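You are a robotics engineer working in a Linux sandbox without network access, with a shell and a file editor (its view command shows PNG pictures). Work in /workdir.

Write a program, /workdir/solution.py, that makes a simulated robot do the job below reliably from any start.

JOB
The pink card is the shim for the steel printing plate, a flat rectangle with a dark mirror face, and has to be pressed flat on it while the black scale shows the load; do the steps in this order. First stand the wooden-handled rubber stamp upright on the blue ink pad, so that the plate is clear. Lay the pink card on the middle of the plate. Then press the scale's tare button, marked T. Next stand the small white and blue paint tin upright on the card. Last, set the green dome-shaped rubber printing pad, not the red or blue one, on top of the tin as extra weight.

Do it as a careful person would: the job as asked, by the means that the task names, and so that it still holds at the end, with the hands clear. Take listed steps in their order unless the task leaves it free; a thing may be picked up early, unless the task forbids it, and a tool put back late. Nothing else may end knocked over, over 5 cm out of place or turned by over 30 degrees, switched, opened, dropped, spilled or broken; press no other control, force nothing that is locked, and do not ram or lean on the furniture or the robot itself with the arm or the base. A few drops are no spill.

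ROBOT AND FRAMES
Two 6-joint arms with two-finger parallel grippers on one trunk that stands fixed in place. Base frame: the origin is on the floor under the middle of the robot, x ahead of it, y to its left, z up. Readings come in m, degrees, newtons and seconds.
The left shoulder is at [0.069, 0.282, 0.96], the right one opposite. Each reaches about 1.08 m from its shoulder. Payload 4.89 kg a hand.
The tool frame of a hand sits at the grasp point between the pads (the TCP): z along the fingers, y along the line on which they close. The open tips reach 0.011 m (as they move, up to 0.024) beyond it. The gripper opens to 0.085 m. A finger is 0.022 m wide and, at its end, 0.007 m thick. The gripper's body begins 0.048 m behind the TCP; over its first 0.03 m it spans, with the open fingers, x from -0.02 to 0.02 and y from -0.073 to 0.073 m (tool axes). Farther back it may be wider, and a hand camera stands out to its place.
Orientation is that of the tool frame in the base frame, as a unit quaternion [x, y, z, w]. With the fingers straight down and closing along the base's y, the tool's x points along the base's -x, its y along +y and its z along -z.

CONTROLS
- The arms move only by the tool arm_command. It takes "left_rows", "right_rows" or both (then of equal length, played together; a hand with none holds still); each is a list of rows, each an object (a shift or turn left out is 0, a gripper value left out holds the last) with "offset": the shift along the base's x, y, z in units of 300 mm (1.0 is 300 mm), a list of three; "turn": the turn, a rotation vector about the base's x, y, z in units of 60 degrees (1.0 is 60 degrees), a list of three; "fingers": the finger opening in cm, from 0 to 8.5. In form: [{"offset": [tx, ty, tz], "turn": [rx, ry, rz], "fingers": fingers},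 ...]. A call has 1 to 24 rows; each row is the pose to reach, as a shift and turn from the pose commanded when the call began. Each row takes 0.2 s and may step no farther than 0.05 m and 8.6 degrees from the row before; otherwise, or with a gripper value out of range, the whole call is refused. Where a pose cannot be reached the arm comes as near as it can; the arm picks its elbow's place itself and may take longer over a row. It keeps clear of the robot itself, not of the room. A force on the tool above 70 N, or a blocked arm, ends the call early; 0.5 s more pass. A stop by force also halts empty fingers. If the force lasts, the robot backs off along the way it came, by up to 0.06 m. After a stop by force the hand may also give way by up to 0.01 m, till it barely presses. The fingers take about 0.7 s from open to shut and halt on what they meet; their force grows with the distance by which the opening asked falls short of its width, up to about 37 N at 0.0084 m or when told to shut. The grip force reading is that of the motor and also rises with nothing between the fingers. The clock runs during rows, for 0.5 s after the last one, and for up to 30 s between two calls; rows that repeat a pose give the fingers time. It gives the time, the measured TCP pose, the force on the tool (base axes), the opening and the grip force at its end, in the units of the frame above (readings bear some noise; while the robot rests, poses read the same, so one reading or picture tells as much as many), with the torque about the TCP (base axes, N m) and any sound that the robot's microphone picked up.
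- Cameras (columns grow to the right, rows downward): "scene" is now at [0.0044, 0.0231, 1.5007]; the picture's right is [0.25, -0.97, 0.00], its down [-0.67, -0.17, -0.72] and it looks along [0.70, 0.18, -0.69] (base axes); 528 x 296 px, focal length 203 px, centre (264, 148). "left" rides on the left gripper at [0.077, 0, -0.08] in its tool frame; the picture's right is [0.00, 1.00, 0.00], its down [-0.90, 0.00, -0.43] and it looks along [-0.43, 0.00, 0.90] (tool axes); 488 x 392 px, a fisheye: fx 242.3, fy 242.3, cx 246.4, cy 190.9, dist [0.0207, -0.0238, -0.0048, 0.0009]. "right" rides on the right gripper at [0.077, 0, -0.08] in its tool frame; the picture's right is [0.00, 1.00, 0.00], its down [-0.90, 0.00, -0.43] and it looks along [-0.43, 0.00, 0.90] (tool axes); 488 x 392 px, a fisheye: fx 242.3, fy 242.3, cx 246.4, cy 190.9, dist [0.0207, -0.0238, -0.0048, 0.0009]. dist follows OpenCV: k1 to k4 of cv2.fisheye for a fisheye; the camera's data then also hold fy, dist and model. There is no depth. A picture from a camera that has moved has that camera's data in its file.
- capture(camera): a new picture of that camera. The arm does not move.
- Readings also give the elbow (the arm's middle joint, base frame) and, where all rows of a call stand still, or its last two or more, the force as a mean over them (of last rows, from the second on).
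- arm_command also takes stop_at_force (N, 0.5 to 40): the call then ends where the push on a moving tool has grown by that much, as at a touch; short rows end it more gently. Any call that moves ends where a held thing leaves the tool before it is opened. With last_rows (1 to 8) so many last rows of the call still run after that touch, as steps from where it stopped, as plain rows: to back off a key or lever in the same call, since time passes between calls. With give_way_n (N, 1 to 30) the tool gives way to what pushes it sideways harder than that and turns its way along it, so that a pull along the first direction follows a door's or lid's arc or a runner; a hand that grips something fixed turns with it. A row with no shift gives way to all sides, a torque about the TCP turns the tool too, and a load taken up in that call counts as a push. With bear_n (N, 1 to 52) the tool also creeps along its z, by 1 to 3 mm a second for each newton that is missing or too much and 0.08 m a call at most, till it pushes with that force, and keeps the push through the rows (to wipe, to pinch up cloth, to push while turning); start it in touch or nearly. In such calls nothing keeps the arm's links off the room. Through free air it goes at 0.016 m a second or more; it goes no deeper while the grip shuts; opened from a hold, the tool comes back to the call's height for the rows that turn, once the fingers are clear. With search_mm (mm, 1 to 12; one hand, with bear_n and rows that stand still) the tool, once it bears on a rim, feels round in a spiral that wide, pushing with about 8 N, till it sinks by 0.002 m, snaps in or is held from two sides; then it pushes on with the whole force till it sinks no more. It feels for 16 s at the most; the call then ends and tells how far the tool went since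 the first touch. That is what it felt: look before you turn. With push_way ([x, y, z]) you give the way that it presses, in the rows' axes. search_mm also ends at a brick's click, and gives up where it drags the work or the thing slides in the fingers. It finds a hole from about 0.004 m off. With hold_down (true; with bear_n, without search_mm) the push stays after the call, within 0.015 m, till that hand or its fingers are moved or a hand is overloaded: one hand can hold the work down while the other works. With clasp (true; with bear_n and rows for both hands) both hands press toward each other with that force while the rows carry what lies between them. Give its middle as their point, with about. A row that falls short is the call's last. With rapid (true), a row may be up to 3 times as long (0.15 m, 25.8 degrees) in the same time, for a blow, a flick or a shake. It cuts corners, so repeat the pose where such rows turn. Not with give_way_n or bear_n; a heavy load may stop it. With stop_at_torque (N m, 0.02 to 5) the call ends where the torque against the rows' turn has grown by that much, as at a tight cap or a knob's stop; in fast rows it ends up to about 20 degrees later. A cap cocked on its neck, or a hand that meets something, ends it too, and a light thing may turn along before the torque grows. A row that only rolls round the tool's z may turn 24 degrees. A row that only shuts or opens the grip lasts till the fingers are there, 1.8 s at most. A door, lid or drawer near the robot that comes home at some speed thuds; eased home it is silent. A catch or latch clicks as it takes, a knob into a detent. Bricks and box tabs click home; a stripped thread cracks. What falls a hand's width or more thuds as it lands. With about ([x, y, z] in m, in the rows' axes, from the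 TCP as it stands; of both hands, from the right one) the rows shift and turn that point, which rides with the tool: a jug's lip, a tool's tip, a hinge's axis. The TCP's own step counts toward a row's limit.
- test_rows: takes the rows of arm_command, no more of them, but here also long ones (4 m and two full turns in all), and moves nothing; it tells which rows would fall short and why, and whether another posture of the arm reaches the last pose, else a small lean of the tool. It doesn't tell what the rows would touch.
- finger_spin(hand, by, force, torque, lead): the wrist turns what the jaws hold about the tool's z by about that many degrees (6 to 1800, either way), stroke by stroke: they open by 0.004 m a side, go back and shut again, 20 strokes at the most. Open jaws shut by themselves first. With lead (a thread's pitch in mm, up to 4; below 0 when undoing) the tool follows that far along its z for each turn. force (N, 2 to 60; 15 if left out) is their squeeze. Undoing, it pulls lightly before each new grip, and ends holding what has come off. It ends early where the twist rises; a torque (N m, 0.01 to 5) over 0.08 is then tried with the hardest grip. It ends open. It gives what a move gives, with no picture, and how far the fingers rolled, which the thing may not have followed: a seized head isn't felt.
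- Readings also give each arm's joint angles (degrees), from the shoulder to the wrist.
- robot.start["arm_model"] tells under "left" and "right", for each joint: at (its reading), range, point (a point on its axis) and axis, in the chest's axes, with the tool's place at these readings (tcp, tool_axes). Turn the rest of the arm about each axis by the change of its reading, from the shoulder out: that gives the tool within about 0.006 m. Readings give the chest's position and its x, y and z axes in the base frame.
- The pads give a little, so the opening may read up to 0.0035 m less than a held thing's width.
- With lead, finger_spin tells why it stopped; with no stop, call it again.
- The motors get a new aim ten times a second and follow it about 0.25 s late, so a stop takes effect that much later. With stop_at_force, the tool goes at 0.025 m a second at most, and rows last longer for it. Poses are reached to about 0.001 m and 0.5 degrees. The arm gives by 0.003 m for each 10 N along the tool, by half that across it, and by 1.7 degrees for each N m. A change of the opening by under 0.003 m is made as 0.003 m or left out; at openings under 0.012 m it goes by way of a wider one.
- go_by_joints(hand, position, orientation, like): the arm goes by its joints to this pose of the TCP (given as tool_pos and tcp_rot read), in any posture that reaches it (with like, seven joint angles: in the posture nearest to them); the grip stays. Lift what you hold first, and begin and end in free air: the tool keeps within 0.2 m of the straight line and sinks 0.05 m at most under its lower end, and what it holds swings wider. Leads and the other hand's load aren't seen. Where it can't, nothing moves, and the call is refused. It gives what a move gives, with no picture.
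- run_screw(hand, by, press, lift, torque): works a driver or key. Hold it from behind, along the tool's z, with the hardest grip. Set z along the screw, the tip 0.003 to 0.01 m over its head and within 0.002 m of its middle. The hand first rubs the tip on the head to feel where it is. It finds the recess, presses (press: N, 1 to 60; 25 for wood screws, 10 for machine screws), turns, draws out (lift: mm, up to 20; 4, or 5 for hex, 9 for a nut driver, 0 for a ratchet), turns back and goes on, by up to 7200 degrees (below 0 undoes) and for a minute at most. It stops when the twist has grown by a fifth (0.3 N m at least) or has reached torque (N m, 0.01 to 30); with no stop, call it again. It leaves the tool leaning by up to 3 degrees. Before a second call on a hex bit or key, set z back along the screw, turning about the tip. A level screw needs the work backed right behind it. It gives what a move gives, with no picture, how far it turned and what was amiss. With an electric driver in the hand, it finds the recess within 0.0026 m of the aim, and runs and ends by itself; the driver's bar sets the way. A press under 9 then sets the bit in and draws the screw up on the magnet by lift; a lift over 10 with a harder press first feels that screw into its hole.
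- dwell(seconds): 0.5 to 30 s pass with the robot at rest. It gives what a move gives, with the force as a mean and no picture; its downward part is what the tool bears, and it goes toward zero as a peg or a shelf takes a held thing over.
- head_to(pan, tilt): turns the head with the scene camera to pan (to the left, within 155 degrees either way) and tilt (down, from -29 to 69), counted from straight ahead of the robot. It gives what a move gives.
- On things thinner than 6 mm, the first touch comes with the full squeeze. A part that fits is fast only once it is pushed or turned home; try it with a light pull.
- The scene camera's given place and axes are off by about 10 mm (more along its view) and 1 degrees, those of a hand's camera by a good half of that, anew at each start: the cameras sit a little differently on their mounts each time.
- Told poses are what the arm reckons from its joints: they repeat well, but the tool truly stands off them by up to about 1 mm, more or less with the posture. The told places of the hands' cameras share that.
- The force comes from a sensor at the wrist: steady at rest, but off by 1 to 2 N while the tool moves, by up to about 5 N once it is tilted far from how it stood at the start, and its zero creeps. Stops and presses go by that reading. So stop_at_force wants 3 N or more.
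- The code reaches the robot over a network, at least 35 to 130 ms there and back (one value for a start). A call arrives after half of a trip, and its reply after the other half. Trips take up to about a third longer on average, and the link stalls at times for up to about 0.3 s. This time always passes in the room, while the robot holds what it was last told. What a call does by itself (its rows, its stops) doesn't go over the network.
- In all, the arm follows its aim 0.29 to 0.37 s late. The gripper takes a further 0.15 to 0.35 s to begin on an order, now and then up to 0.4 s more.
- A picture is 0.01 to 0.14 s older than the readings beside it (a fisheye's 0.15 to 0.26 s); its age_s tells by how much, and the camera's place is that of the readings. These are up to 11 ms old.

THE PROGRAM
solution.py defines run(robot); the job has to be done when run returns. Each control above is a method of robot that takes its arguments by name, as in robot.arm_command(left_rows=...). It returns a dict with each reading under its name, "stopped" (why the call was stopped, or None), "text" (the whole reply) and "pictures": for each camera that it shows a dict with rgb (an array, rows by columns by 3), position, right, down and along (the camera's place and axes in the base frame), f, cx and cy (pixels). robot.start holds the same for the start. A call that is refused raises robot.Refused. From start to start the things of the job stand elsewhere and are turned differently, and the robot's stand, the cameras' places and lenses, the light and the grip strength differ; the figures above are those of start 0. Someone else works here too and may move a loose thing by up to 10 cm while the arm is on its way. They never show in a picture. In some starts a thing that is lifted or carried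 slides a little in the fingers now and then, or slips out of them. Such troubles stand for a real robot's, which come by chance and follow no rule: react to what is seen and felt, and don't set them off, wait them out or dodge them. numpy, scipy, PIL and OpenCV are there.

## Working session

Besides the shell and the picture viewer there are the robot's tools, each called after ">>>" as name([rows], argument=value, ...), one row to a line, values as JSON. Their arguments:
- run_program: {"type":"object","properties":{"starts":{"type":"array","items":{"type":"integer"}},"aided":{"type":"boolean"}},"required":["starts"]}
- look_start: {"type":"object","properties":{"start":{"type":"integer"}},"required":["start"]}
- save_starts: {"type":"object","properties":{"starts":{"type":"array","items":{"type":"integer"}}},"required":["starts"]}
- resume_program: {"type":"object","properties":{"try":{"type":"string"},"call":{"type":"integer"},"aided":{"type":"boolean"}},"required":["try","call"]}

Start 0 reads:
clock: 0.0
left_tool_pos: [0.5508, 0.3183, 1.1557]
left_tcp_rot: [0.0, 1.0, 0.001, 0.0]
left_ft_force: [0.0, 0.0, 0.0]
left_ft_torque: [0.0, 0.0, 0.0]
left_opening: 0.0851
left_finger_force: 0.0
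left_joint angles: [-3.8, -1.2, 0.0, 89.3, 88.1, 90.1, -3.7]
left_elbow: [0.0521, 0.412, 1.3852]
right_tool_pos: [0.3819, -0.068, 1.2106]
right_tcp_rot: [0.0, 1.0, 0.0, 0.0]
right_ft_force: [0.0, 0.0, 0.0]
right_ft_torque: [0.0, 0.0, 0.0]
right_opening: 0.0851
right_finger_force: 0.1
right_joint angles: [31.2, -3.8, 0.0, 83.7, 79.9, 90.0, 31.2]
right_elbow: [0.0319, -0.4292, 1.3839]
chest position: [0.0001, -0.0001, 0.9602]
chest axes: [[1.0, 0.0, 0.0], [0.0, 1.0, 0.0], [0.0, 0.0, 1.0]]
head pan, tilt: [14.3, 43.6]
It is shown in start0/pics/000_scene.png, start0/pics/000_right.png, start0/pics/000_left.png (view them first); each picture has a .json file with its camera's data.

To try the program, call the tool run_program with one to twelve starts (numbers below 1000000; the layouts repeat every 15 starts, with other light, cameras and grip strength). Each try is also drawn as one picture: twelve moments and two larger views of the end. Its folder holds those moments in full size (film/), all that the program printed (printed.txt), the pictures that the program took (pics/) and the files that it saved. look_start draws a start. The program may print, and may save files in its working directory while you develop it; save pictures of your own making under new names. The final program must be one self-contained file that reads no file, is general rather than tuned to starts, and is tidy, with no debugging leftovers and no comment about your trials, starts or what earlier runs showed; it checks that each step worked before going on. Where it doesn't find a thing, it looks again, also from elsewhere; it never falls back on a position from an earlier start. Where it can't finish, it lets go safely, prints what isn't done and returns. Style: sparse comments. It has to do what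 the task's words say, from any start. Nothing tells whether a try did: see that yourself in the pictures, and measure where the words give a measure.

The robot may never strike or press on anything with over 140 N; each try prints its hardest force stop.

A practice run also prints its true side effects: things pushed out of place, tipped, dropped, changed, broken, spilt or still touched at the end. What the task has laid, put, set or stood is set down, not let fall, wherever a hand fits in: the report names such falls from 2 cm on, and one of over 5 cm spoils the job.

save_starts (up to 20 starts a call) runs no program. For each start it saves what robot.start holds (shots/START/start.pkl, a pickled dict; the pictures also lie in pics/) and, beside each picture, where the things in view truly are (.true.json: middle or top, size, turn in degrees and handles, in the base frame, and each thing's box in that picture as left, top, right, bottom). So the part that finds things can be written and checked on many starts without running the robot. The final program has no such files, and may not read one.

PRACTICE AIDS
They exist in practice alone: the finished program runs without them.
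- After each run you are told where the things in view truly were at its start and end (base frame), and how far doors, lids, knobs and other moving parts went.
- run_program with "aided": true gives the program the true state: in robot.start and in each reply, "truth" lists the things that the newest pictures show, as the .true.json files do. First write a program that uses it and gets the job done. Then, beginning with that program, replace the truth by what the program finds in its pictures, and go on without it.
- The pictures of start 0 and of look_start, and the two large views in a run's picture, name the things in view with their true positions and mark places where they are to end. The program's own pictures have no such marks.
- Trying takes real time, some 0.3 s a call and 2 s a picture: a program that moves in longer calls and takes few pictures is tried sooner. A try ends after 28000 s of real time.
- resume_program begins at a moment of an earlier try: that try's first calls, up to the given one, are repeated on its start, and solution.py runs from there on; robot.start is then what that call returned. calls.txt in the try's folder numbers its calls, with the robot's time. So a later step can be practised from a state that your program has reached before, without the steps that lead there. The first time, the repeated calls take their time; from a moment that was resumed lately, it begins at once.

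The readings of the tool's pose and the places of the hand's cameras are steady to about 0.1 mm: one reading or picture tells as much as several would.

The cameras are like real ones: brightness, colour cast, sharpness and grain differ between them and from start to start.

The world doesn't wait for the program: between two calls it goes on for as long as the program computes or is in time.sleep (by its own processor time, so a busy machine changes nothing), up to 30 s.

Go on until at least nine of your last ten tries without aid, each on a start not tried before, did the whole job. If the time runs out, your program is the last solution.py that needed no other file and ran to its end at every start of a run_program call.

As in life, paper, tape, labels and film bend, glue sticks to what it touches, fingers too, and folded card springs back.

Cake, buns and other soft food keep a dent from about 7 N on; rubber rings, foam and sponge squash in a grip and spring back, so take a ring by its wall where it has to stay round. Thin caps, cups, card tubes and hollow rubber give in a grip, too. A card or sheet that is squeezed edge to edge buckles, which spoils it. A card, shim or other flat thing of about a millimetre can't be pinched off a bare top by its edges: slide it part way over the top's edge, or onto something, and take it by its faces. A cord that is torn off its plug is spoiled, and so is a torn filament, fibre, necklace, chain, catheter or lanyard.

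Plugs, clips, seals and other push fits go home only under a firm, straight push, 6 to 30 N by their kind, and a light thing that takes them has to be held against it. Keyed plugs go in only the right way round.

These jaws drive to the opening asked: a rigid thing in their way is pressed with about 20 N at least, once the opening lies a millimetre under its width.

```bash
cd /workdir; ls -laR . | head -50; cat start0/pics/*.json; nproc; python3 -c "import cv2, scipy, numpy; print(cv2.__version__, scipy.__version__, numpy.__version__)"
```

```text
.:
total 16
drwxr-xr-x  4 agent agent 4096 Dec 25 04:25 .
drwxr-xr-x 22 root  root  4096 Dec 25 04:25 ..
drwxr-xr-x  2 agent agent 4096 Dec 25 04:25 pics
drwxr-xr-x  3 agent agent 4096 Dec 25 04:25 start0

./pics:
total 8
drwxr-xr-x 2 agent agent 4096 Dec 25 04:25 .
drwxr-xr-x 4 agent agent 4096 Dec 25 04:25 ..

./start0:
total 12
drwxr-xr-x 3 agent agent 4096 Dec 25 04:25 .
drwxr-xr-x 4 agent agent 4096 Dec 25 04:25 ..
drwxr-xr-x 2 agent agent 4096 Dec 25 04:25 pics

./start0/pics:
total 904
drwxr-xr-x 2 agent agent   4096 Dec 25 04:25 .
drwxr-xr-x 3 agent agent   4096 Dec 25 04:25 ..
-rw-r--r-- 1 agent agent    269 Jan  1  1970 000_left.json
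-rw-r--r-- 1 agent agent 328377 Jan  1  1970 000_left.png
-rw-r--r-- 1 agent agent    270 Jan  1  1970 000_right.json
-rw-r--r-- 1 agent agent 271832 Jan  1  1970 000_right.png
-rw-r--r-- 1 agent agent    197 Jan  1  1970 000_scene.json
-rw-r--r-- 1 agent agent 297806 Jan  1  1970 000_scene.png
{"position": [0.474, 0.318, 1.2358], "right": [-0.0009, 1.0, 0.0018], "down": [0.9033, 0.0001, 0.4289], "along": [0.4289, 0.002, -0.9033], "f": 242.3, "cx": 246.4, "cy": 190.9, "fy": 242.3, "dist": [0.0207, -0.0238, -0.0048, 0.0009], "model": "fisheye", "age_s": 0.224}{"position": [0.3056, -0.0684, 1.2907], "right": [-0.0003, 1.0, 0.0006], "down": [0.9032, 0.0, 0.4291], "along": [0.4291, 0.0008, -0.9032], "f": 242.3, "cx": 246.4, "cy": 190.9, "fy": 242.3, "dist": [0.0207, -0.0238, -0.0048, 0.0009], "model": "fisheye", "age_s": 0.198}{"position": [0.0044, 0.0231, 1.5007], "right": [0.2474, -0.9689, 0.0], "down": [-0.668, -0.1706, -0.7244], "along": [0.7018, 0.1792, -0.6894], "f": 203.1, "cx": 264.0, "cy": 148.0, "age_s": 0.023}2
4.12.0 1.16.1 2.3.5
```

View /workdir/start0/pics/000_scene.png

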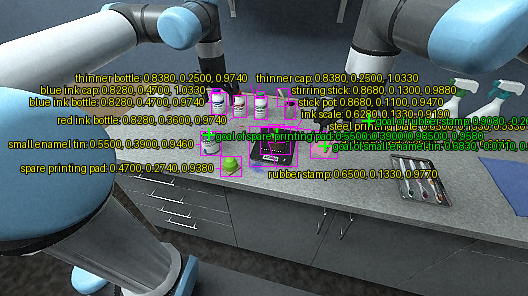

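View /workdir/start0/pics/000_right.png

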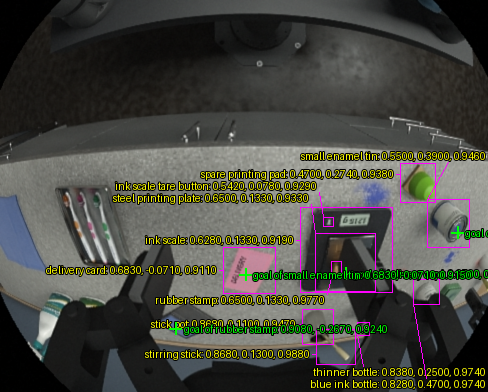

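View /workdir/start0/pics/000_left.png

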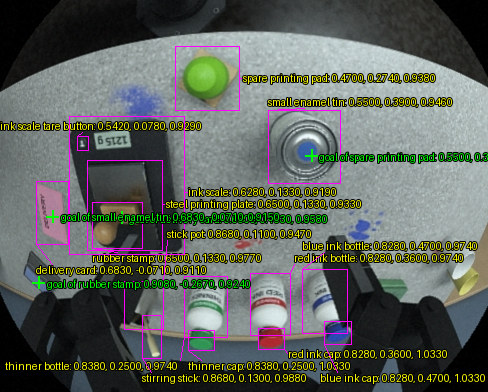

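>>> save_starts(starts=[0,1,2,3,4,5,6,7,8,9,10,11,12,13,14])

```text
shots/0: start.pkl, pics/000_scene.true.json, pics/000_right.true.json, pics/000_left.true.json
shots/1: start.pkl, pics/000_scene.true.json, pics/000_right.true.json, pics/000_left.true.json
shots/2: start.pkl, pics/000_scene.true.json, pics/000_right.true.json, pics/000_left.true.json
shots/3: start.pkl, pics/000_scene.true.json, pics/000_right.true.json, pics/000_left.true.json
shots/4: start.pkl, pics/000_scene.true.json, pics/000_right.true.json, pics/000_left.true.json
shots/5: start.pkl, pics/000_scene.true.json, pics/000_right.true.json, pics/000_left.true.json
shots/6: start.pkl, pics/000_scene.true.json, pics/000_right.true.json, pics/000_left.true.json
shots/7: start.pkl, pics/000_scene.true.json, pics/000_right.true.json, pics/000_left.true.json
shots/8: start.pkl, pics/000_scene.true.json, pics/000_right.true.json, pics/000_left.true.json
shots/9: start.pkl, pics/000_scene.true.json, pics/000_right.true.json, pics/000_left.true.json
shots/10: start.pkl, pics/000_scene.true.json, pics/000_right.true.json, pics/000_left.true.json
shots/11: start.pkl, pics/000_scene.true.json, pics/000_right.true.json, pics/000_left.true.json
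shots/12: start.pkl, pics/000_scene.true.json, pics/000_right.true.json, pics/000_left.true.json
shots/13: start.pkl, pics/000_scene.true.json, pics/000_right.true.json, pics/000_left.true.json
shots/14: start.pkl, pics/000_scene.true.json, pics/000_right.true.json, pics/000_left.true.json
```

```bash
cd /workdir; ls -R shots/0; cat shots/0/pics/000_scene.true.json; echo; cat shots/0/pics/000_right.true.json; echo; python3 -c "
import pickle
s=pickle.load(open('shots/0/start.pkl','rb'))
for k,v in s.items():
    if k=='pictures':
        for c,p in v.items(): print(c,{a:(b.shape if a=='rgb' else b) for a,b in p.items()})
    else: print(k,repr(v))
"
```

```text
shots/0:
pics
start.pkl

shots/0/pics:
000_left.json
000_left.png
000_left.true.json
000_right.json
000_right.png
000_right.true.json
000_scene.json
000_scene.png
000_scene.true.json
{"time_s": 0.0, "things": [{"name": "rubber stamp", "centre": [0.65, 0.133, 0.977], "size": [0.062, 0.032, 0.078], "yaw": 90.0, "tilt": 0, "foot_top_z": [0.938, 1.016], "handles": [[0.65, 0.133, 0.999]], "box": [268, 124, 284, 142]}, {"name": "stamp pad", "top": [0.908, -0.267, 0.924], "size": [0.096, 0.058], "yaw": 42.0}, {"name": "delivery card", "centre": [0.683, -0.071, 0.911], "size": [0.127, 0.076, 0.002], "yaw": 162.0, "tilt": 0, "foot_top_z": [0.91, 0.912], "box": [310, 136, 337, 158]}, {"name": "steel printing plate", "centre": [0.65, 0.133, 0.933], "size": [0.1, 0.15, 0.01], "yaw": 90.0, "tilt": 0, "foot_top_z": [0.928, 0.938], "box": [260, 127, 290, 154]}, {"name": "ink scale tare button", "centre": [0.542, 0.078, 0.929], "handles": [[0.542, 0.078, 0.93]], "moves": "slides", "axis": [0.0, 0.0, -1.0], "now": -0.0, "shut_open": [0.0, 0.002]}, {"name": "small enamel tin", "centre": [0.55, 0.39, 0.946], "size": [0.074, 0.074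, 0.072], "yaw": 72.0, "tilt": 0, "foot_top_z": [0.91, 0.982], "box": [200, 131, 221, 155]}, {"name": "spare printing pad", "centre": [0.47, 0.274, 0.938], "size": [0.058, 0.058, 0.056], "yaw": -123.0, "tilt": 0, "foot_top_z": [0.91, 0.966], "box": [220, 156, 241, 176]}, {"name": "red ink cap", "centre": [0.828, 0.36, 1.033], "size": [0.038, 0.038, 0.016], "yaw": -82.0, "tilt": 0, "foot_top_z": [1.025, 1.041]}, {"name": "ink scale", "centre": [0.628, 0.133, 0.919], "size": [0.17, 0.22, 0.018], "yaw": -90.0, "tilt": 0, "foot_top_z": [0.91, 0.928], "box": [249, 126, 297, 166]}, {"name": "thinner cap", "centre": [0.838, 0.25, 1.033], "size": [0.038, 0.038, 0.016], "yaw": -96.0, "tilt": 0, "foot_top_z": [1.025, 1.041], "box": [256, 91, 264, 98]}, {"name": "blue ink cap", "centre": [0.828, 0.47, 1.033], "size": [0.038, 0.038, 0.016], "yaw": -90.0, "tilt": 0, "foot_top_z": [1.025, 1.041], "box": [212, 88, 220, 93]}, {"name": "red ink bottle", "centre": [0.828, 0.36, 0.974], "size": [0.062, 0.062, 0.128], "yaw": -82.0, "tilt": 0, "foot_top_z": [0.91, 1.038], "box": [233, 95, 246, 117]}, {"name": "thinner bottle", "centre": [0.838, 0.25, 0.974], "size": [0.062, 0.062, 0.128], "yaw": -96.0, "tilt": 0, "foot_top_z": [0.91, 1.038], "box": [254, 96, 267, 119]}, {"name": "blue ink bottle", "centre": [0.828, 0.47, 0.974], "size": [0.062, 0.062, 0.128], "yaw": -90.0, "tilt": 0, "foot_top_z": [0.91, 1.038], "box": [211, 92, 226, 114]}, {"name": "stirring stick", "centre": [0.868, 0.13, 0.988], "size": [0.014, 0.014, 0.162], "yaw": 90.0, "tilt": 29, "foot_top_z": [0.914, 1.062], "box": [277, 88, 288, 106]}, {"name": "stick pot", "centre": [0.868, 0.11, 0.947], "size": [0.052, 0.052, 0.075], "yaw": 90.0, "tilt": 0, "foot_top_z": [0.91, 0.985], "box": [284, 101, 295, 119]}]}
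{"time_s": 0.0, "things": [{"name": "rubber stamp", "centre": [0.65, 0.133, 0.977], "size": [0.062, 0.032, 0.078], "yaw": 90.0, "tilt": 0, "foot_top_z": [0.938, 1.016], "handles": [[0.65, 0.133, 0.999]], "box": [331, 261, 341, 277]}, {"name": "stamp pad", "top": [0.908, -0.267, 0.924], "size": [0.096, 0.058], "yaw": 42.0}, {"name": "delivery card", "centre": [0.683, -0.071, 0.911], "size": [0.127, 0.076, 0.002], "yaw": 162.0, "tilt": 0, "foot_top_z": [0.91, 0.912], "box": [223, 247, 275, 293]}, {"name": "steel printing plate", "centre": [0.65, 0.133, 0.933], "size": [0.1, 0.15, 0.01], "yaw": 90.0, "tilt": 0, "foot_top_z": [0.928, 0.938], "box": [315, 233, 375, 291]}, {"name": "ink scale tare button", "centre": [0.542, 0.078, 0.929], "handles": [[0.542, 0.078, 0.93]], "moves": "slides", "axis": [0.0, 0.0, -1.0], "now": -0.0, "shut_open": [0.0, 0.002], "box": [323, 217, 333, 226]}, {"name": "small enamel tin", "centre": [0.55, 0.39, 0.946], "size": [0.074, 0.074, 0.072], "yaw": 72.0, "tilt": 0, "foot_top_z": [0.91, 0.982], "box": [427, 199, 469, 247]}, {"name": "spare printing pad", "centre": [0.47, 0.274, 0.938], "size": [0.058, 0.058, 0.056], "yaw": -123.0, "tilt": 0, "foot_top_z": [0.91, 0.966], "box": [400, 163, 435, 202]}, {"name": "red ink cap", "centre": [0.828, 0.36, 1.033], "size": [0.038, 0.038, 0.016], "yaw": -82.0, "tilt": 0, "foot_top_z": [1.025, 1.041]}, {"name": "ink scale", "centre": [0.628, 0.133, 0.919], "size": [0.17, 0.22, 0.018], "yaw": -90.0, "tilt": 0, "foot_top_z": [0.91, 0.928], "box": [300, 207, 392, 292]}, {"name": "thinner cap", "centre": [0.838, 0.25, 1.033], "size": [0.038, 0.038, 0.016], "yaw": -96.0, "tilt": 0, "foot_top_z": [1.025, 1.041]}, {"name": "blue ink cap", "centre": [0.828, 0.47, 1.033], "size": [0.038, 0.038, 0.016], "yaw": -90.0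, "tilt": 0, "foot_top_z": [1.025, 1.041]}, {"name": "red ink bottle", "centre": [0.828, 0.36, 0.974], "size": [0.062, 0.062, 0.128], "yaw": -82.0, "tilt": 0, "foot_top_z": [0.91, 1.038]}, {"name": "thinner bottle", "centre": [0.838, 0.25, 0.974], "size": [0.062, 0.062, 0.128], "yaw": -96.0, "tilt": 0, "foot_top_z": [0.91, 1.038], "box": [357, 322, 369, 335]}, {"name": "blue ink bottle", "centre": [0.828, 0.47, 0.974], "size": [0.062, 0.062, 0.128], "yaw": -90.0, "tilt": 0, "foot_top_z": [0.91, 1.038], "box": [413, 279, 439, 304]}, {"name": "stirring stick", "centre": [0.868, 0.13, 0.988], "size": [0.014, 0.014, 0.162], "yaw": 90.0, "tilt": 29, "foot_top_z": [0.914, 1.062], "box": [316, 329, 355, 364]}, {"name": "stick pot", "centre": [0.868, 0.11, 0.947], "size": [0.052, 0.052, 0.075], "yaw": 90.0, "tilt": 0, "foot_top_z": [0.91, 0.985], "box": [302, 309, 333, 344]}]}
stopped None
text 'clock: 0.0\nleft_tool_pos: [0.5508, 0.3183, 1.1557]\nleft_tcp_rot: [0.0, 1.0, 0.001, 0.0]\nleft_ft_force: [0.0, 0.0, 0.0]\nleft_ft_torque: [0.0, 0.0, 0.0]\nleft_opening: 0.0851\nleft_finger_force: 0.0\nleft_joint angles: [-3.8, -1.2, 0.0, 89.3, 88.1, 90.1, -3.7]\nleft_elbow: [0.0521, 0.412, 1.3852]\nright_tool_pos: [0.3819, -0.068, 1.2106]\nright_tcp_rot: [0.0, 1.0, 0.0, 0.0]\nright_ft_force: [0.0, 0.0, 0.0]\nright_ft_torque: [0.0, 0.0, 0.0]\nright_opening: 0.0851\nright_finger_force: 0.1\nright_joint angles: [31.2, -3.8, 0.0, 83.7, 79.9, 90.0, 31.2]\nright_elbow: [0.0319, -0.4292, 1.3839]\nchest position: [0.0001, -0.0001, 0.9602]\nchest axes: [[1.0, 0.0, 0.0], [0.0, 1.0, 0.0], [0.0, 0.0, 1.0]]\nhead pan, tilt: [14.3, 43.6]'
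clock 0.0
left_tool_pos [0.5508, 0.3183, 1.1557]
left_tcp_rot [0.0, 1.0, 0.001, 0.0]
left_ft_force [0.0, 0.0, 0.0]
left_ft_torque [0.0, 0.0, 0.0]
left_opening 0.0851
left_finger_force 0.0
left_joint angles [-3.8, -1.2, 0.0, 89.3, 88.1, 90.1, -3.7]
left_elbow [0.0521, 0.412, 1.3852]
right_tool_pos [0.3819, -0.068, 1.2106]
right_tcp_rot [0.0, 1.0, 0.0, 0.0]
right_ft_force [0.0, 0.0, 0.0]
right_ft_torque [0.0, 0.0, 0.0]
right_opening 0.0851
right_finger_force 0.1
right_joint angles [31.2, -3.8, 0.0, 83.7, 79.9, 90.0, 31.2]
right_elbow [0.0319, -0.4292, 1.3839]
chest position [0.0001, -0.0001, 0.9602]
chest axes [[1.0, 0.0, 0.0], [0.0, 1.0, 0.0], [0.0, 0.0, 1.0]]
head pan, tilt [14.3, 43.6]
scene {'position': array([0.0044, 0.0231, 1.5007]), 'right': array([ 0.2474, -0.9689,  0.    ]), 'down': array([-0.668 , -0.1706, -0.7244]), 'along': array([ 0.7018,  0.1792, -0.6894]), 'f': 203.1, 'cx': 264.0, 'cy': 148.0, 'age_s': 0.023, 'rgb': (296, 528, 3)}
right {'position': array([ 0.3056, -0.0684,  1.2907]), 'right': array([-3.e-04,  1.e+00,  6.e-04]), 'down': array([0.9032, 0.    , 0.4291]), 'along': array([ 4.291e-01,  8.000e-04, -9.032e-01]), 'f': 242.3, 'cx': 246.4, 'cy': 190.9, 'fy': 242.3, 'dist': array([ 0.0207, -0.0238, -0.0048,  0.0009]), 'model': 'fisheye', 'age_s': 0.198, 'rgb': (392, 488, 3)}
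left {'position': array([0.474 , 0.318 , 1.2358]), 'right': array([-9.0e-04,  1.0e+00,  1.8e-03]), 'down': array([9.033e-01, 1.000e-04, 4.289e-01]), 'along': array([ 0.4289,  0.002 , -0.9033]), 'f': 242.3, 'cx': 246.4, 'cy': 190.9, 'fy': 242.3, 'dist': array([ 0.0207, -0.0238, -0.0048,  0.0009]), 'model': 'fisheye', 'age_s': 0.224, 'rgb': (392, 488, 3)}
arm_model {'left': {'at': [-3.76, -1.2, 0.0, 89.34, 88.13, 90.06, -3.74], 'range': [[-170.0, 170.0], [-95.0, 112.0], [0.0, 0.0], [2.0, 164.0], [-66.0, 273.0], [-170.0, 170.0], [-175.0, 175.0]], 'point': [[0.06, 0.42, 0.0], [0.069, 0.2823, 0.0], [0.069, 0.2823, 0.0], [0.0516, 0.4124, 0.4249], [0.4426, 0.4381, 0.4376], [0.4509, 0.3114, 0.4376], [0.5506, 0.318, 0.3376]], 'axis': [[0.0, 0.0, -1.0], [-0.0655, 0.9979, 0.0], [0.0, 0.0, 0.0], [-0.0655, 0.9979, 0.0], [0.0655, -0.9979, 0.0], [0.9979, 0.0655, -0.0002], [0.0003, -0.0011, 1.0]], 'slides': [False, False, False, False, False, False, False], 'tcp': [0.5506, 0.3182, 0.1956], 'tool_axes': [[-1.0, -0.0003, 0.0003], [-0.0003, 1.0, 0.0011], [-0.0003, 0.0011, -1.0]]}, 'right': {'at': [31.23, -3.79, 0.0, 83.7, 79.91, 90.01, 31.23], 'range': [[-170.0, 170.0], [-95.0, 112.0], [0.0, 0.0], [2.0, 164.0], [-66.0, 273.0], [-170.0, 170.0], [-175.0, 175.0]], 'point': [[0.06, -0.42, 0.0], [-0.0115, -0.302, 0.0], [-0.0115, -0.302, 0.0], [0.0324, -0.4286, 0.4241], [0.3624, -0.2285, 0.4927], [0.2965, -0.1199, 0.4927], [0.382, -0.0681, 0.3928]], 'axis': [[0.0, 0.0, 1.0], [-0.5185, 0.8551, 0.0], [0.0, 0.0, 0.0], [-0.5185, 0.8551, 0.0], [0.5185, -0.8551, 0.0], [-0.8551, -0.5185, 0.0], [0.0001, -0.0002, -1.0]], 'slides': [False, False, False, False, False, False, False], 'tcp': [0.3821, -0.0681, 0.2507], 'tool_axes': [[-1.0, 0.0001, -0.0001], [0.0001, 1.0, -0.0002], [0.0001, -0.0002, -1.0]]}}
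```

```bash
cd /workdir; cat > summ.py <<'E'
import json,pickle,sys,glob
for s in sorted(int(p.split('/')[1]) for p in glob.glob('shots/*')):
    th={}
    for c in ['scene','right','left']:
        for t in json.load(open(f'shots/{s}/pics/000_{c}.true.json'))['things']:
            d=th.setdefault(t['name'],dict(t,cams=''))
            if 'box' in t: d['cams']+=c[0]
    st=pickle.load(open(f'shots/{s}/start.pkl','rb'))
    print('==',s,st['left_tool_pos'],st['right_tool_pos'],st['text'].split('\n')[-1], st['chest position'])
    for n,t in th.items():
        if 'cap' in n: continue
        print('   %-26s'%n,t.get('centre',t.get('top')),t.get('size'),t.get('yaw'),t.get('foot_top_z'),t['cams'])
E
python3 summ.py
```

```text
== 0 [0.5508, 0.3183, 1.1557] [0.3819, -0.068, 1.2106] head pan, tilt: [14.3, 43.6] [0.0001, -0.0001, 0.9602]
   rubber stamp               [0.65, 0.133, 0.977] [0.062, 0.032, 0.078] 90.0 [0.938, 1.016] srl
   stamp pad                  [0.908, -0.267, 0.924] [0.096, 0.058] 42.0 None 
   delivery card              [0.683, -0.071, 0.911] [0.127, 0.076, 0.002] 162.0 [0.91, 0.912] srl
   steel printing plate       [0.65, 0.133, 0.933] [0.1, 0.15, 0.01] 90.0 [0.928, 0.938] srl
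   ink scale tare button      [0.542, 0.078, 0.929] None None None rl
   small enamel tin           [0.55, 0.39, 0.946] [0.074, 0.074, 0.072] 72.0 [0.91, 0.982] srl
   spare printing pad         [0.47, 0.274, 0.938] [0.058, 0.058, 0.056] -123.0 [0.91, 0.966] srl
   ink scale                  [0.628, 0.133, 0.919] [0.17, 0.22, 0.018] -90.0 [0.91, 0.928] srl
   red ink bottle             [0.828, 0.36, 0.974] [0.062, 0.062, 0.128] -82.0 [0.91, 1.038] sl
   thinner bottle             [0.838, 0.25, 0.974] [0.062, 0.062, 0.128] -96.0 [0.91, 1.038] srl
   blue ink bottle            [0.828, 0.47, 0.974] [0.062, 0.062, 0.128] -90.0 [0.91, 1.038] srl
   stirring stick             [0.868, 0.13, 0.988] [0.014, 0.014, 0.162] 90.0 [0.914, 1.062] srl
   stick pot                  [0.868, 0.11, 0.947] [0.052, 0.052, 0.075] 90.0 [0.91, 0.985] srl
== 1 [0.4904, 0.2715, 1.2124] [0.4597, -0.117, 1.1945] head pan, tilt: [6.4, 45.1] [0.0001, 0.0, 0.9599]
   rubber stamp               [0.6, 0.072, 0.977] [0.062, 0.032, 0.078] 90.0 [0.938, 1.016] srl
   stamp pad                  [0.835, -0.334, 0.924] [0.096, 0.058] 68.0 None 
   delivery card              [0.463, -0.266, 0.911] [0.127, 0.076, 0.002] 150.0 [0.91, 0.912] srl
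   steel printing plate       [0.6, 0.072, 0.933] [0.1, 0.15, 0.01] 90.0 [0.928, 0.938] srl
   ink scale tare button      [0.492, 0.017, 0.929] None None None rl
   small enamel tin           [0.658, 0.233, 0.946] [0.074, 0.074, 0.072] -14.0 [0.91, 0.982] srl
   spare printing pad         [0.495, 0.351, 0.938] [0.058, 0.058, 0.056] -155.0 [0.91, 0.966] srl
   ink scale                  [0.578, 0.072, 0.919] [0.17, 0.22, 0.018] -90.0 [0.91, 0.928] srl
   thinner bottle             [0.788, 0.25, 0.974] [0.062, 0.062, 0.128] -96.0 [0.91, 1.038] srl
   red ink bottle             [0.778, 0.36, 0.974] [0.062, 0.062, 0.128] -82.0 [0.91, 1.038] srl
   stirring stick             [0.818, 0.13, 0.988] [0.014, 0.014, 0.162] 90.0 [0.914, 1.062] sl
   printed green-grip toothbrush [0.528, -0.427, 0.923] [0.186, 0.014, 0.018] 178.0 [0.914, 0.932] srl
   blue ink bottle            [0.778, 0.47, 0.974] [0.062, 0.062, 0.128] -90.0 [0.91, 1.038] srl
== 2 [0.4563, 0.5852, 1.176] [0.4736, 0.0263, 1.1583] head pan, tilt: [10.8, 53.5] [0.0001, 0.0001, 0.9601]
   rubber stamp               [0.6, 0.231, 0.977] [0.062, 0.032, 0.078] 90.0 [0.938, 1.016] srl
   stamp pad                  [0.588, 0.047, 0.924] [0.096, 0.058] 98.0 None 
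   delivery card              [0.458, -0.116, 0.911] [0.127, 0.076, 0.002] -102.0 [0.91, 0.912] srl
   steel printing plate       [0.6, 0.231, 0.933] [0.1, 0.15, 0.01] 90.0 [0.928, 0.938] srl
   ink scale tare button      [0.492, 0.176, 0.929] None None None rl
   small enamel tin           [0.5, 0.492, 0.946] [0.074, 0.074, 0.072] -39.0 [0.91, 0.982] srl
   spare printing pad         [0.613, 0.638, 0.938] [0.058, 0.058, 0.056] -144.0 [0.91, 0.966] srl
   ink pad                    [0.552, 0.042, 0.918] [0.11, 0.144, 0.016] 98.0 [0.91, 0.926] srl
   ink scale                  [0.578, 0.231, 0.919] [0.17, 0.22, 0.018] -90.0 [0.91, 0.928] srl
   printed green-grip toothbrush [0.528, -0.269, 0.923] [0.186, 0.014, 0.018] 178.0 [0.914, 0.932] srl
   blue ink bottle            [0.778, 0.52, 0.974] [0.062, 0.062, 0.128] -90.0 [0.91, 1.038] srl
   stirring stick             [0.818, 0.18, 0.988] [0.014, 0.014, 0.162] 90.0 [0.914, 1.062] sr
   printed pink-grip toothbrush [0.528, -0.309, 0.923] [0.186, 0.014, 0.018] 180.0 [0.914, 0.932] sr
   steel curing tray          [0.528, -0.309, 0.918] [0.15, 0.215, 0.016] 90.0 [0.91, 0.926] srl
== 3 [0.5017, 0.45, 1.2445] [0.3854, -0.045, 1.239] head pan, tilt: [1.5, 46.3] [-0.0, -0.0001, 0.96]
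   rubber stamp               [0.6, 0.164, 0.977] [0.062, 0.032, 0.078] 90.0 [0.938, 1.016] srl
   stamp pad                  [0.792, -0.276, 0.924] [0.096, 0.058] 61.0 None 
   delivery card              [0.407, -0.041, 0.911] [0.127, 0.076, 0.002] 100.0 [0.91, 0.912] srl
   steel printing plate       [0.6, 0.164, 0.933] [0.1, 0.15, 0.01] 90.0 [0.928, 0.938] srl
   ink scale tare button      [0.492, 0.109, 0.929] None None None rl
   small enamel tin           [0.678, 0.408, 0.946] [0.074, 0.074, 0.072] -126.0 [0.91, 0.982] srl
   spare printing pad         [0.385, 0.397, 0.938] [0.058, 0.058, 0.056] 7.0 [0.91, 0.966] srl
   blue ink bottle            [0.778, 0.47, 0.974] [0.062, 0.062, 0.128] -90.0 [0.91, 1.038] srl
   red ink bottle             [0.778, 0.36, 0.974] [0.062, 0.062, 0.128] -82.0 [0.91, 1.038] srl
   ink scale                  [0.578, 0.164, 0.919] [0.17, 0.22, 0.018] -90.0 [0.91, 0.928] srl
   thinner bottle             [0.788, 0.25, 0.974] [0.062, 0.062, 0.128] -96.0 [0.91, 1.038] sl
== 4 [0.4769, 0.4385, 1.2115] [0.388, -0.0012, 1.235] head pan, tilt: [14.1, 44.7] [-0.0, 0.0001, 0.9601]
   rubber stamp               [0.65, 0.127, 0.977] [0.062, 0.032, 0.078] 90.0 [0.938, 1.016] srl
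   stamp pad                  [0.873, -0.188, 0.924] [0.096, 0.058] -162.0 None 
   delivery card              [0.542, -0.056, 0.911] [0.127, 0.076, 0.002] -58.0 [0.91, 0.912] srl
   steel printing plate       [0.65, 0.127, 0.933] [0.1, 0.15, 0.01] 90.0 [0.928, 0.938] srl
   ink scale tare button      [0.542, 0.072, 0.929] None None None rl
   small enamel tin           [0.459, 0.448, 0.946] [0.074, 0.074, 0.072] 2.0 [0.91, 0.982] srl
   spare printing pad         [0.583, 0.525, 0.938] [0.058, 0.058, 0.056] -37.0 [0.91, 0.966] srl
   ink scale                  [0.628, 0.127, 0.919] [0.17, 0.22, 0.018] -90.0 [0.91, 0.928] srl
   blue ink bottle            [0.828, 0.42, 0.974] [0.062, 0.062, 0.128] -90.0 [0.91, 1.038] srl
   red ink bottle             [0.828, 0.31, 0.974] [0.062, 0.062, 0.128] -82.0 [0.91, 1.038] sl
== 5 [0.4591, 0.4088, 1.1835] [0.3853, -0.0484, 1.1899] head pan, tilt: [18.5, 55.4] [-0.0, 0.0, 0.96]
   rubber stamp               [0.6, 0.104, 0.977] [0.062, 0.032, 0.078] 90.0 [0.938, 1.016] srl
   stamp pad                  [0.874, -0.074, 0.924] [0.096, 0.058] -151.0 None 
   delivery card              [0.467, -0.105, 0.911] [0.127, 0.076, 0.002] 129.0 [0.91, 0.912] srl
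   steel printing plate       [0.6, 0.104, 0.933] [0.1, 0.15, 0.01] 90.0 [0.928, 0.938] srl
   ink scale tare button      [0.492, 0.049, 0.929] None None None rl
   small enamel tin           [0.642, 0.465, 0.946] [0.074, 0.074, 0.072] -128.0 [0.91, 0.982] srl
   spare printing pad         [0.52, 0.512, 0.938] [0.058, 0.058, 0.056] -47.0 [0.91, 0.966] srl
   ink scale                  [0.578, 0.104, 0.919] [0.17, 0.22, 0.018] -90.0 [0.91, 0.928] srl
   blue ink bottle            [0.778, 0.42, 0.974] [0.062, 0.062, 0.128] -90.0 [0.91, 1.038] srl
   red ink bottle             [0.778, 0.31, 0.974] [0.062, 0.062, 0.128] -82.0 [0.91, 1.038] sl
   thinner bottle             [0.788, 0.2, 0.974] [0.062, 0.062, 0.128] -96.0 [0.91, 1.038] srl
== 6 [0.4356, 0.3533, 1.2488] [0.3873, -0.0235, 1.2372] head pan, tilt: [13.5, 46.9] [-0.0002, -0.0, 0.96]
   rubber stamp               [0.6, 0.11, 0.977] [0.062, 0.032, 0.078] 90.0 [0.938, 1.016] srl
   stamp pad                  [0.58, -0.062, 0.924] [0.096, 0.058] -86.0 None 
   delivery card              [0.412, -0.192, 0.911] [0.127, 0.076, 0.002] 17.0 [0.91, 0.912] srl
   steel printing plate       [0.6, 0.11, 0.933] [0.1, 0.15, 0.01] 90.0 [0.928, 0.938] srl
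   ink scale tare button      [0.492, 0.055, 0.929] None None None rl
   small enamel tin           [0.621, 0.411, 0.946] [0.074, 0.074, 0.072] -75.0 [0.91, 0.982] srl
   spare printing pad         [0.398, 0.514, 0.938] [0.058, 0.058, 0.056] 159.0 [0.91, 0.966] srl
   ink pad                    [0.616, -0.059, 0.918] [0.11, 0.144, 0.016] -86.0 [0.91, 0.926] srl
   ink scale                  [0.578, 0.11, 0.919] [0.17, 0.22, 0.018] -90.0 [0.91, 0.928] srl
   red ink bottle             [0.778, 0.36, 0.974] [0.062, 0.062, 0.128] -82.0 [0.91, 1.038] srl
== 7 [0.5642, 0.3618, 1.1572] [0.4675, -0.0805, 1.1977] head pan, tilt: [7.2, 46.5] [0.0002, 0.0002, 0.9601]
   rubber stamp               [0.623, 0.03, 0.977] [0.062, 0.032, 0.078] 90.0 [0.938, 1.016] srl
   stamp pad                  [0.601, -0.193, 0.924] [0.096, 0.058] -152.0 None 
   delivery card              [0.365, -0.25, 0.911] [0.127, 0.076, 0.002] -85.0 [0.91, 0.912] srl
   steel printing plate       [0.623, 0.03, 0.933] [0.1, 0.15, 0.01] 90.0 [0.928, 0.938] srl
   ink scale tare button      [0.515, -0.025, 0.929] None None None rl
   small enamel tin           [0.602, 0.425, 0.946] [0.074, 0.074, 0.072] -11.0 [0.91, 0.982] srl
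   spare printing pad         [0.425, 0.155, 0.938] [0.058, 0.058, 0.056] 101.0 [0.91, 0.966] srl
   red ink bottle             [0.728, 0.36, 0.974] [0.062, 0.062, 0.128] -82.0 [0.91, 1.038] srl
   blue ink bottle            [0.728, 0.47, 0.974] [0.062, 0.062, 0.128] -90.0 [0.91, 1.038] srl
   thinner bottle             [0.738, 0.25, 0.974] [0.062, 0.062, 0.128] -96.0 [0.91, 1.038] srl
   ink scale                  [0.601, 0.03, 0.919] [0.17, 0.22, 0.018] -90.0 [0.91, 0.928] srl
   stirring stick             [0.768, 0.13, 0.988] [0.014, 0.014, 0.162] 90.0 [0.914, 1.062] s
   ink pad                    [0.618, -0.225, 0.918] [0.11, 0.144, 0.016] -152.0 [0.91, 0.926] srl
== 8 [0.5653, 0.2651, 1.1879] [0.4462, -0.162, 1.2403] head pan, tilt: [12.7, 48.4] [0.0, 0.0, 0.9601]
   rubber stamp               [0.623, 0.03, 0.977] [0.062, 0.032, 0.078] 90.0 [0.938, 1.016] srl
   stamp pad                  [0.799, -0.409, 0.924] [0.096, 0.058] 17.0 None 
   delivery card              [0.538, -0.185, 0.911] [0.127, 0.076, 0.002] 98.0 [0.91, 0.912] srl
   steel printing plate       [0.623, 0.03, 0.933] [0.1, 0.15, 0.01] 90.0 [0.928, 0.938] srl
   ink scale tare button      [0.515, -0.025, 0.929] None None None rl
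   small enamel tin           [0.825, 0.398, 0.946] [0.074, 0.074, 0.072] 99.0 [0.91, 0.982] srl
   spare printing pad         [0.546, 0.399, 0.938] [0.058, 0.058, 0.056] -25.0 [0.91, 0.966] srl
   thinner bottle             [0.738, 0.25, 0.974] [0.062, 0.062, 0.128] -96.0 [0.91, 1.038] srl
   red ink bottle             [0.728, 0.36, 0.974] [0.062, 0.062, 0.128] -82.0 [0.91, 1.038] srl
   stirring stick             [0.768, 0.13, 0.988] [0.014, 0.014, 0.162] 90.0 [0.914, 1.062] srl
   blue ink bottle            [0.728, 0.47, 0.974] [0.062, 0.062, 0.128] -90.0 [0.91, 1.038] srl
   stick pot                  [0.768, 0.11, 0.947] [0.052, 0.052, 0.075] 90.0 [0.91, 0.985] srl
   ink scale                  [0.601, 0.03, 0.919] [0.17, 0.22, 0.018] -90.0 [0.91, 0.928] srl
== 9 [0.4837, 0.2827, 1.2162] [0.5125, -0.2819, 1.2163] head pan, tilt: [-1.9, 43.1] [0.0002, 0.0, 0.9599]
   rubber stamp               [0.55, 0.073, 0.977] [0.062, 0.032, 0.078] 90.0 [0.938, 1.016] srl
   stamp pad                  [0.67, -0.208, 0.924] [0.096, 0.058] -94.0 None 
   delivery card              [0.366, -0.124, 0.911] [0.127, 0.076, 0.002] -49.0 [0.91, 0.912] srl
   steel printing plate       [0.55, 0.073, 0.933] [0.1, 0.15, 0.01] 90.0 [0.928, 0.938] srl
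   ink scale tare button      [0.442, 0.018, 0.929] None None None rl
   small enamel tin           [0.604, 0.369, 0.946] [0.074, 0.074, 0.072] 147.0 [0.91, 0.982] srl
   spare printing pad         [0.361, 0.237, 0.938] [0.058, 0.058, 0.056] -163.0 [0.91, 0.966] srl
   printed green-grip toothbrush [0.478, -0.427, 0.923] [0.186, 0.014, 0.018] 178.0 [0.914, 0.932] srl
   solvent spray trigger      [0.758, -0.493, 1.135] None None None r
   printed pink-grip toothbrush [0.478, -0.467, 0.923] [0.186, 0.014, 0.018] 180.0 [0.914, 0.932] srl
   ink pad                    [0.706, -0.211, 0.918] [0.11, 0.144, 0.016] -94.0 [0.91, 0.926] srl
   steel curing tray          [0.478, -0.467, 0.918] [0.15, 0.215, 0.016] 90.0 [0.91, 0.926] srl
   thinner bottle             [0.738, 0.25, 0.974] [0.062, 0.062, 0.128] -96.0 [0.91, 1.038] srl
== 10 [0.4583, 0.3227, 1.1627] [0.4658, -0.0899, 1.192] head pan, tilt: [5.5, 46.2] [-0.0001, -0.0002, 0.9601]
   rubber stamp               [0.65, 0.111, 0.977] [0.062, 0.032, 0.078] 90.0 [0.938, 1.016] srl
   stamp pad                  [0.724, -0.292, 0.924] [0.096, 0.058] 1.0 None 
   delivery card              [0.479, -0.264, 0.911] [0.127, 0.076, 0.002] -9.0 [0.91, 0.912] srl
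   steel printing plate       [0.65, 0.111, 0.933] [0.1, 0.15, 0.01] 90.0 [0.928, 0.938] srl
   ink scale tare button      [0.542, 0.056, 0.929] None None None rl
   small enamel tin           [0.647, 0.391, 0.946] [0.074, 0.074, 0.072] -3.0 [0.91, 0.982] srl
   spare printing pad         [0.453, 0.243, 0.938] [0.058, 0.058, 0.056] -2.0 [0.91, 0.966] srl
   ink scale                  [0.628, 0.111, 0.919] [0.17, 0.22, 0.018] -90.0 [0.91, 0.928] srl
   printed green-grip toothbrush [0.578, -0.389, 0.923] [0.186, 0.014, 0.018] 178.0 [0.914, 0.932] srl
   ink pad                    [0.723, -0.256, 0.918] [0.11, 0.144, 0.016] 1.0 [0.91, 0.926] srl
   red ink bottle             [0.828, 0.31, 0.974] [0.062, 0.062, 0.128] -82.0 [0.91, 1.038] srl
   blue ink bottle            [0.828, 0.42, 0.974] [0.062, 0.062, 0.128] -90.0 [0.91, 1.038] srl
   thinner bottle             [0.838, 0.2, 0.974] [0.062, 0.062, 0.128] -96.0 [0.91, 1.038] sl
== 11 [0.6024, 0.4355, 1.1654] [0.387, -0.0317, 1.2257] head pan, tilt: [15.4, 50.6] [-0.0001, 0.0001, 0.96]
   rubber stamp               [0.6, 0.129, 0.977] [0.062, 0.032, 0.078] 90.0 [0.938, 1.016] srl
   stamp pad                  [0.759, -0.126, 0.924] [0.096, 0.058] 66.0 None 
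   delivery card              [0.451, -0.237, 0.911] [0.127, 0.076, 0.002] 147.0 [0.91, 0.912] sr
   steel printing plate       [0.6, 0.129, 0.933] [0.1, 0.15, 0.01] 90.0 [0.928, 0.938] srl
   ink scale tare button      [0.492, 0.074, 0.929] None None None rl
   small enamel tin           [0.444, 0.468, 0.946] [0.074, 0.074, 0.072] -23.0 [0.91, 0.982] srl
   spare printing pad         [0.538, 0.515, 0.938] [0.058, 0.058, 0.056] -172.0 [0.91, 0.966] srl
   blue ink bottle            [0.778, 0.47, 0.974] [0.062, 0.062, 0.128] -90.0 [0.91, 1.038] srl
   red ink bottle             [0.778, 0.36, 0.974] [0.062, 0.062, 0.128] -82.0 [0.91, 1.038] srl
   thinner bottle             [0.788, 0.25, 0.974] [0.062, 0.062, 0.128] -96.0 [0.91, 1.038] sl
   spent sponge               [0.828, 0.63, 0.926] None None None srl
   ink scale                  [0.578, 0.129, 0.919] [0.17, 0.22, 0.018] -90.0 [0.91, 0.928] srl
   stirring stick             [0.818, 0.13, 0.988] [0.014, 0.014, 0.162] 90.0 [0.914, 1.062] srl
== 12 [0.4535, 0.1393, 1.2301] [0.4344, -0.191, 1.2459] head pan, tilt: [-13.2, 58.6] [-0.0002, -0.0, 0.9602]
   rubber stamp               [0.55, -0.019, 0.977] [0.062, 0.032, 0.078] 90.0 [0.938, 1.016] srl
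   stamp pad                  [0.5, -0.245, 0.924] [0.096, 0.058] -41.0 None 
   delivery card              [0.359, -0.316, 0.911] [0.127, 0.076, 0.002] -75.0 [0.91, 0.912] srl
   steel printing plate       [0.55, -0.019, 0.933] [0.1, 0.15, 0.01] 90.0 [0.928, 0.938] srl
   ink scale tare button      [0.442, -0.074, 0.929] None None None rl
   small enamel tin           [0.57, 0.234, 0.946] [0.074, 0.074, 0.072] -148.0 [0.91, 0.982] srl
   spare printing pad         [0.334, 0.009, 0.938] [0.058, 0.058, 0.056] 83.0 [0.91, 0.966] srl
   ink pad                    [0.524, -0.218, 0.918] [0.11, 0.144, 0.016] -41.0 [0.91, 0.926] srl
   ink scale                  [0.528, -0.019, 0.919] [0.17, 0.22, 0.018] -90.0 [0.91, 0.928] srl
   stirring stick             [0.768, 0.13, 0.988] [0.014, 0.014, 0.162] 90.0 [0.914, 1.062] srl
   thinner bottle             [0.738, 0.25, 0.974] [0.062, 0.062, 0.128] -96.0 [0.91, 1.038] srl
   stick pot                  [0.768, 0.11, 0.947] [0.052, 0.052, 0.075] 90.0 [0.91, 0.985] srl
   red ink bottle             [0.728, 0.36, 0.974] [0.062, 0.062, 0.128] -82.0 [0.91, 1.038] sr
== 13 [0.5733, 0.5049, 1.1507] [0.3883, -0.0009, 1.244] head pan, tilt: [25.3, 52.4] [0.0001, -0.0001, 0.9601]
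   rubber stamp               [0.65, 0.138, 0.977] [0.062, 0.032, 0.078] 90.0 [0.938, 1.016] srl
   stamp pad                  [0.636, -0.104, 0.924] [0.096, 0.058] -137.0 None 
   delivery card              [0.482, -0.059, 0.911] [0.127, 0.076, 0.002] -19.0 [0.91, 0.912] srl
   steel printing plate       [0.65, 0.138, 0.933] [0.1, 0.15, 0.01] 90.0 [0.928, 0.938] srl
   ink scale tare button      [0.542, 0.083, 0.929] None None None rl
   small enamel tin           [0.543, 0.523, 0.946] [0.074, 0.074, 0.072] 114.0 [0.91, 0.982] srl
   spare printing pad         [0.585, 0.343, 0.938] [0.058, 0.058, 0.056] -86.0 [0.91, 0.966] srl
   blue ink bottle            [0.828, 0.47, 0.974] [0.062, 0.062, 0.128] -90.0 [0.91, 1.038] srl
   red ink bottle             [0.828, 0.36, 0.974] [0.062, 0.062, 0.128] -82.0 [0.91, 1.038] sl
   white mixing cup           [0.77, 0.78, 0.95] [0.072, 0.07, 0.08] 90.0 [0.91, 0.99] srl
   spent sponge               [0.878, 0.63, 0.926] None None None srl
   top ink bench drawer       [0.654, 0.622, 0.778] None None None sr
   thinner bottle             [0.838, 0.25, 0.974] [0.062, 0.062, 0.128] -96.0 [0.91, 1.038] srl
== 14 [0.493, 0.2662, 1.2199] [0.4544, -0.1355, 1.209] head pan, tilt: [7.3, 49.5] [-0.0001, 0.0001, 0.96]
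   rubber stamp               [0.6, 0.09, 0.977] [0.062, 0.032, 0.078] 90.0 [0.938, 1.016] srl
   stamp pad                  [0.714, -0.278, 0.924] [0.096, 0.058] -100.0 None 
   delivery card              [0.549, -0.265, 0.911] [0.127, 0.076, 0.002] 179.0 [0.91, 0.912] srl
   steel printing plate       [0.6, 0.09, 0.933] [0.1, 0.15, 0.01] 90.0 [0.928, 0.938] srl
   ink scale tare button      [0.492, 0.035, 0.929] None None None rl
   small enamel tin           [0.672, 0.413, 0.946] [0.074, 0.074, 0.072] 99.0 [0.91, 0.982] srl
   spare printing pad         [0.405, 0.088, 0.938] [0.058, 0.058, 0.056] 119.0 [0.91, 0.966] srl
   ink scale                  [0.578, 0.09, 0.919] [0.17, 0.22, 0.018] -90.0 [0.91, 0.928] srl
   thinner bottle             [0.788, 0.25, 0.974] [0.062, 0.062, 0.128] -96.0 [0.91, 1.038] srl
   red ink bottle             [0.778, 0.36, 0.974] [0.062, 0.062, 0.128] -82.0 [0.91, 1.038] srl
   printed green-grip toothbrush [0.528, -0.41, 0.923] [0.186, 0.014, 0.018] 178.0 [0.914, 0.932] srl
   stirring stick             [0.818, 0.13, 0.988] [0.014, 0.014, 0.162] 90.0 [0.914, 1.062] sl
   ink pad                    [0.75, -0.284, 0.918] [0.11, 0.144, 0.016] -100.0 [0.91, 0.926] srl
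```

```bash
cd /workdir; mkdir -p v; cat > mont.py <<'E'
import pickle,cv2,numpy as np
for g in range(0,15,4):
    ims=[]
    for s in range(g,min(g+4,15)):
        st=pickle.load(open(f'shots/{s}/start.pkl','rb'))
        im=cv2.resize(st['pictures']['scene']['rgb'][:,:,::-1],None,fx=1.8,fy=1.8,interpolation=cv2.INTER_CUBIC)
        cv2.putText(im,str(s),(5,25),0,0.9,(0,255,255),2); ims.append(im)
    while len(ims)<4: ims.append(ims[0]*0)
    cv2.imwrite(f'v/scene{g}.png',np.vstack([np.hstack(ims[:2]),np.hstack(ims[2:])]))
E
python3 mont.py
```

```text
(no output)
```

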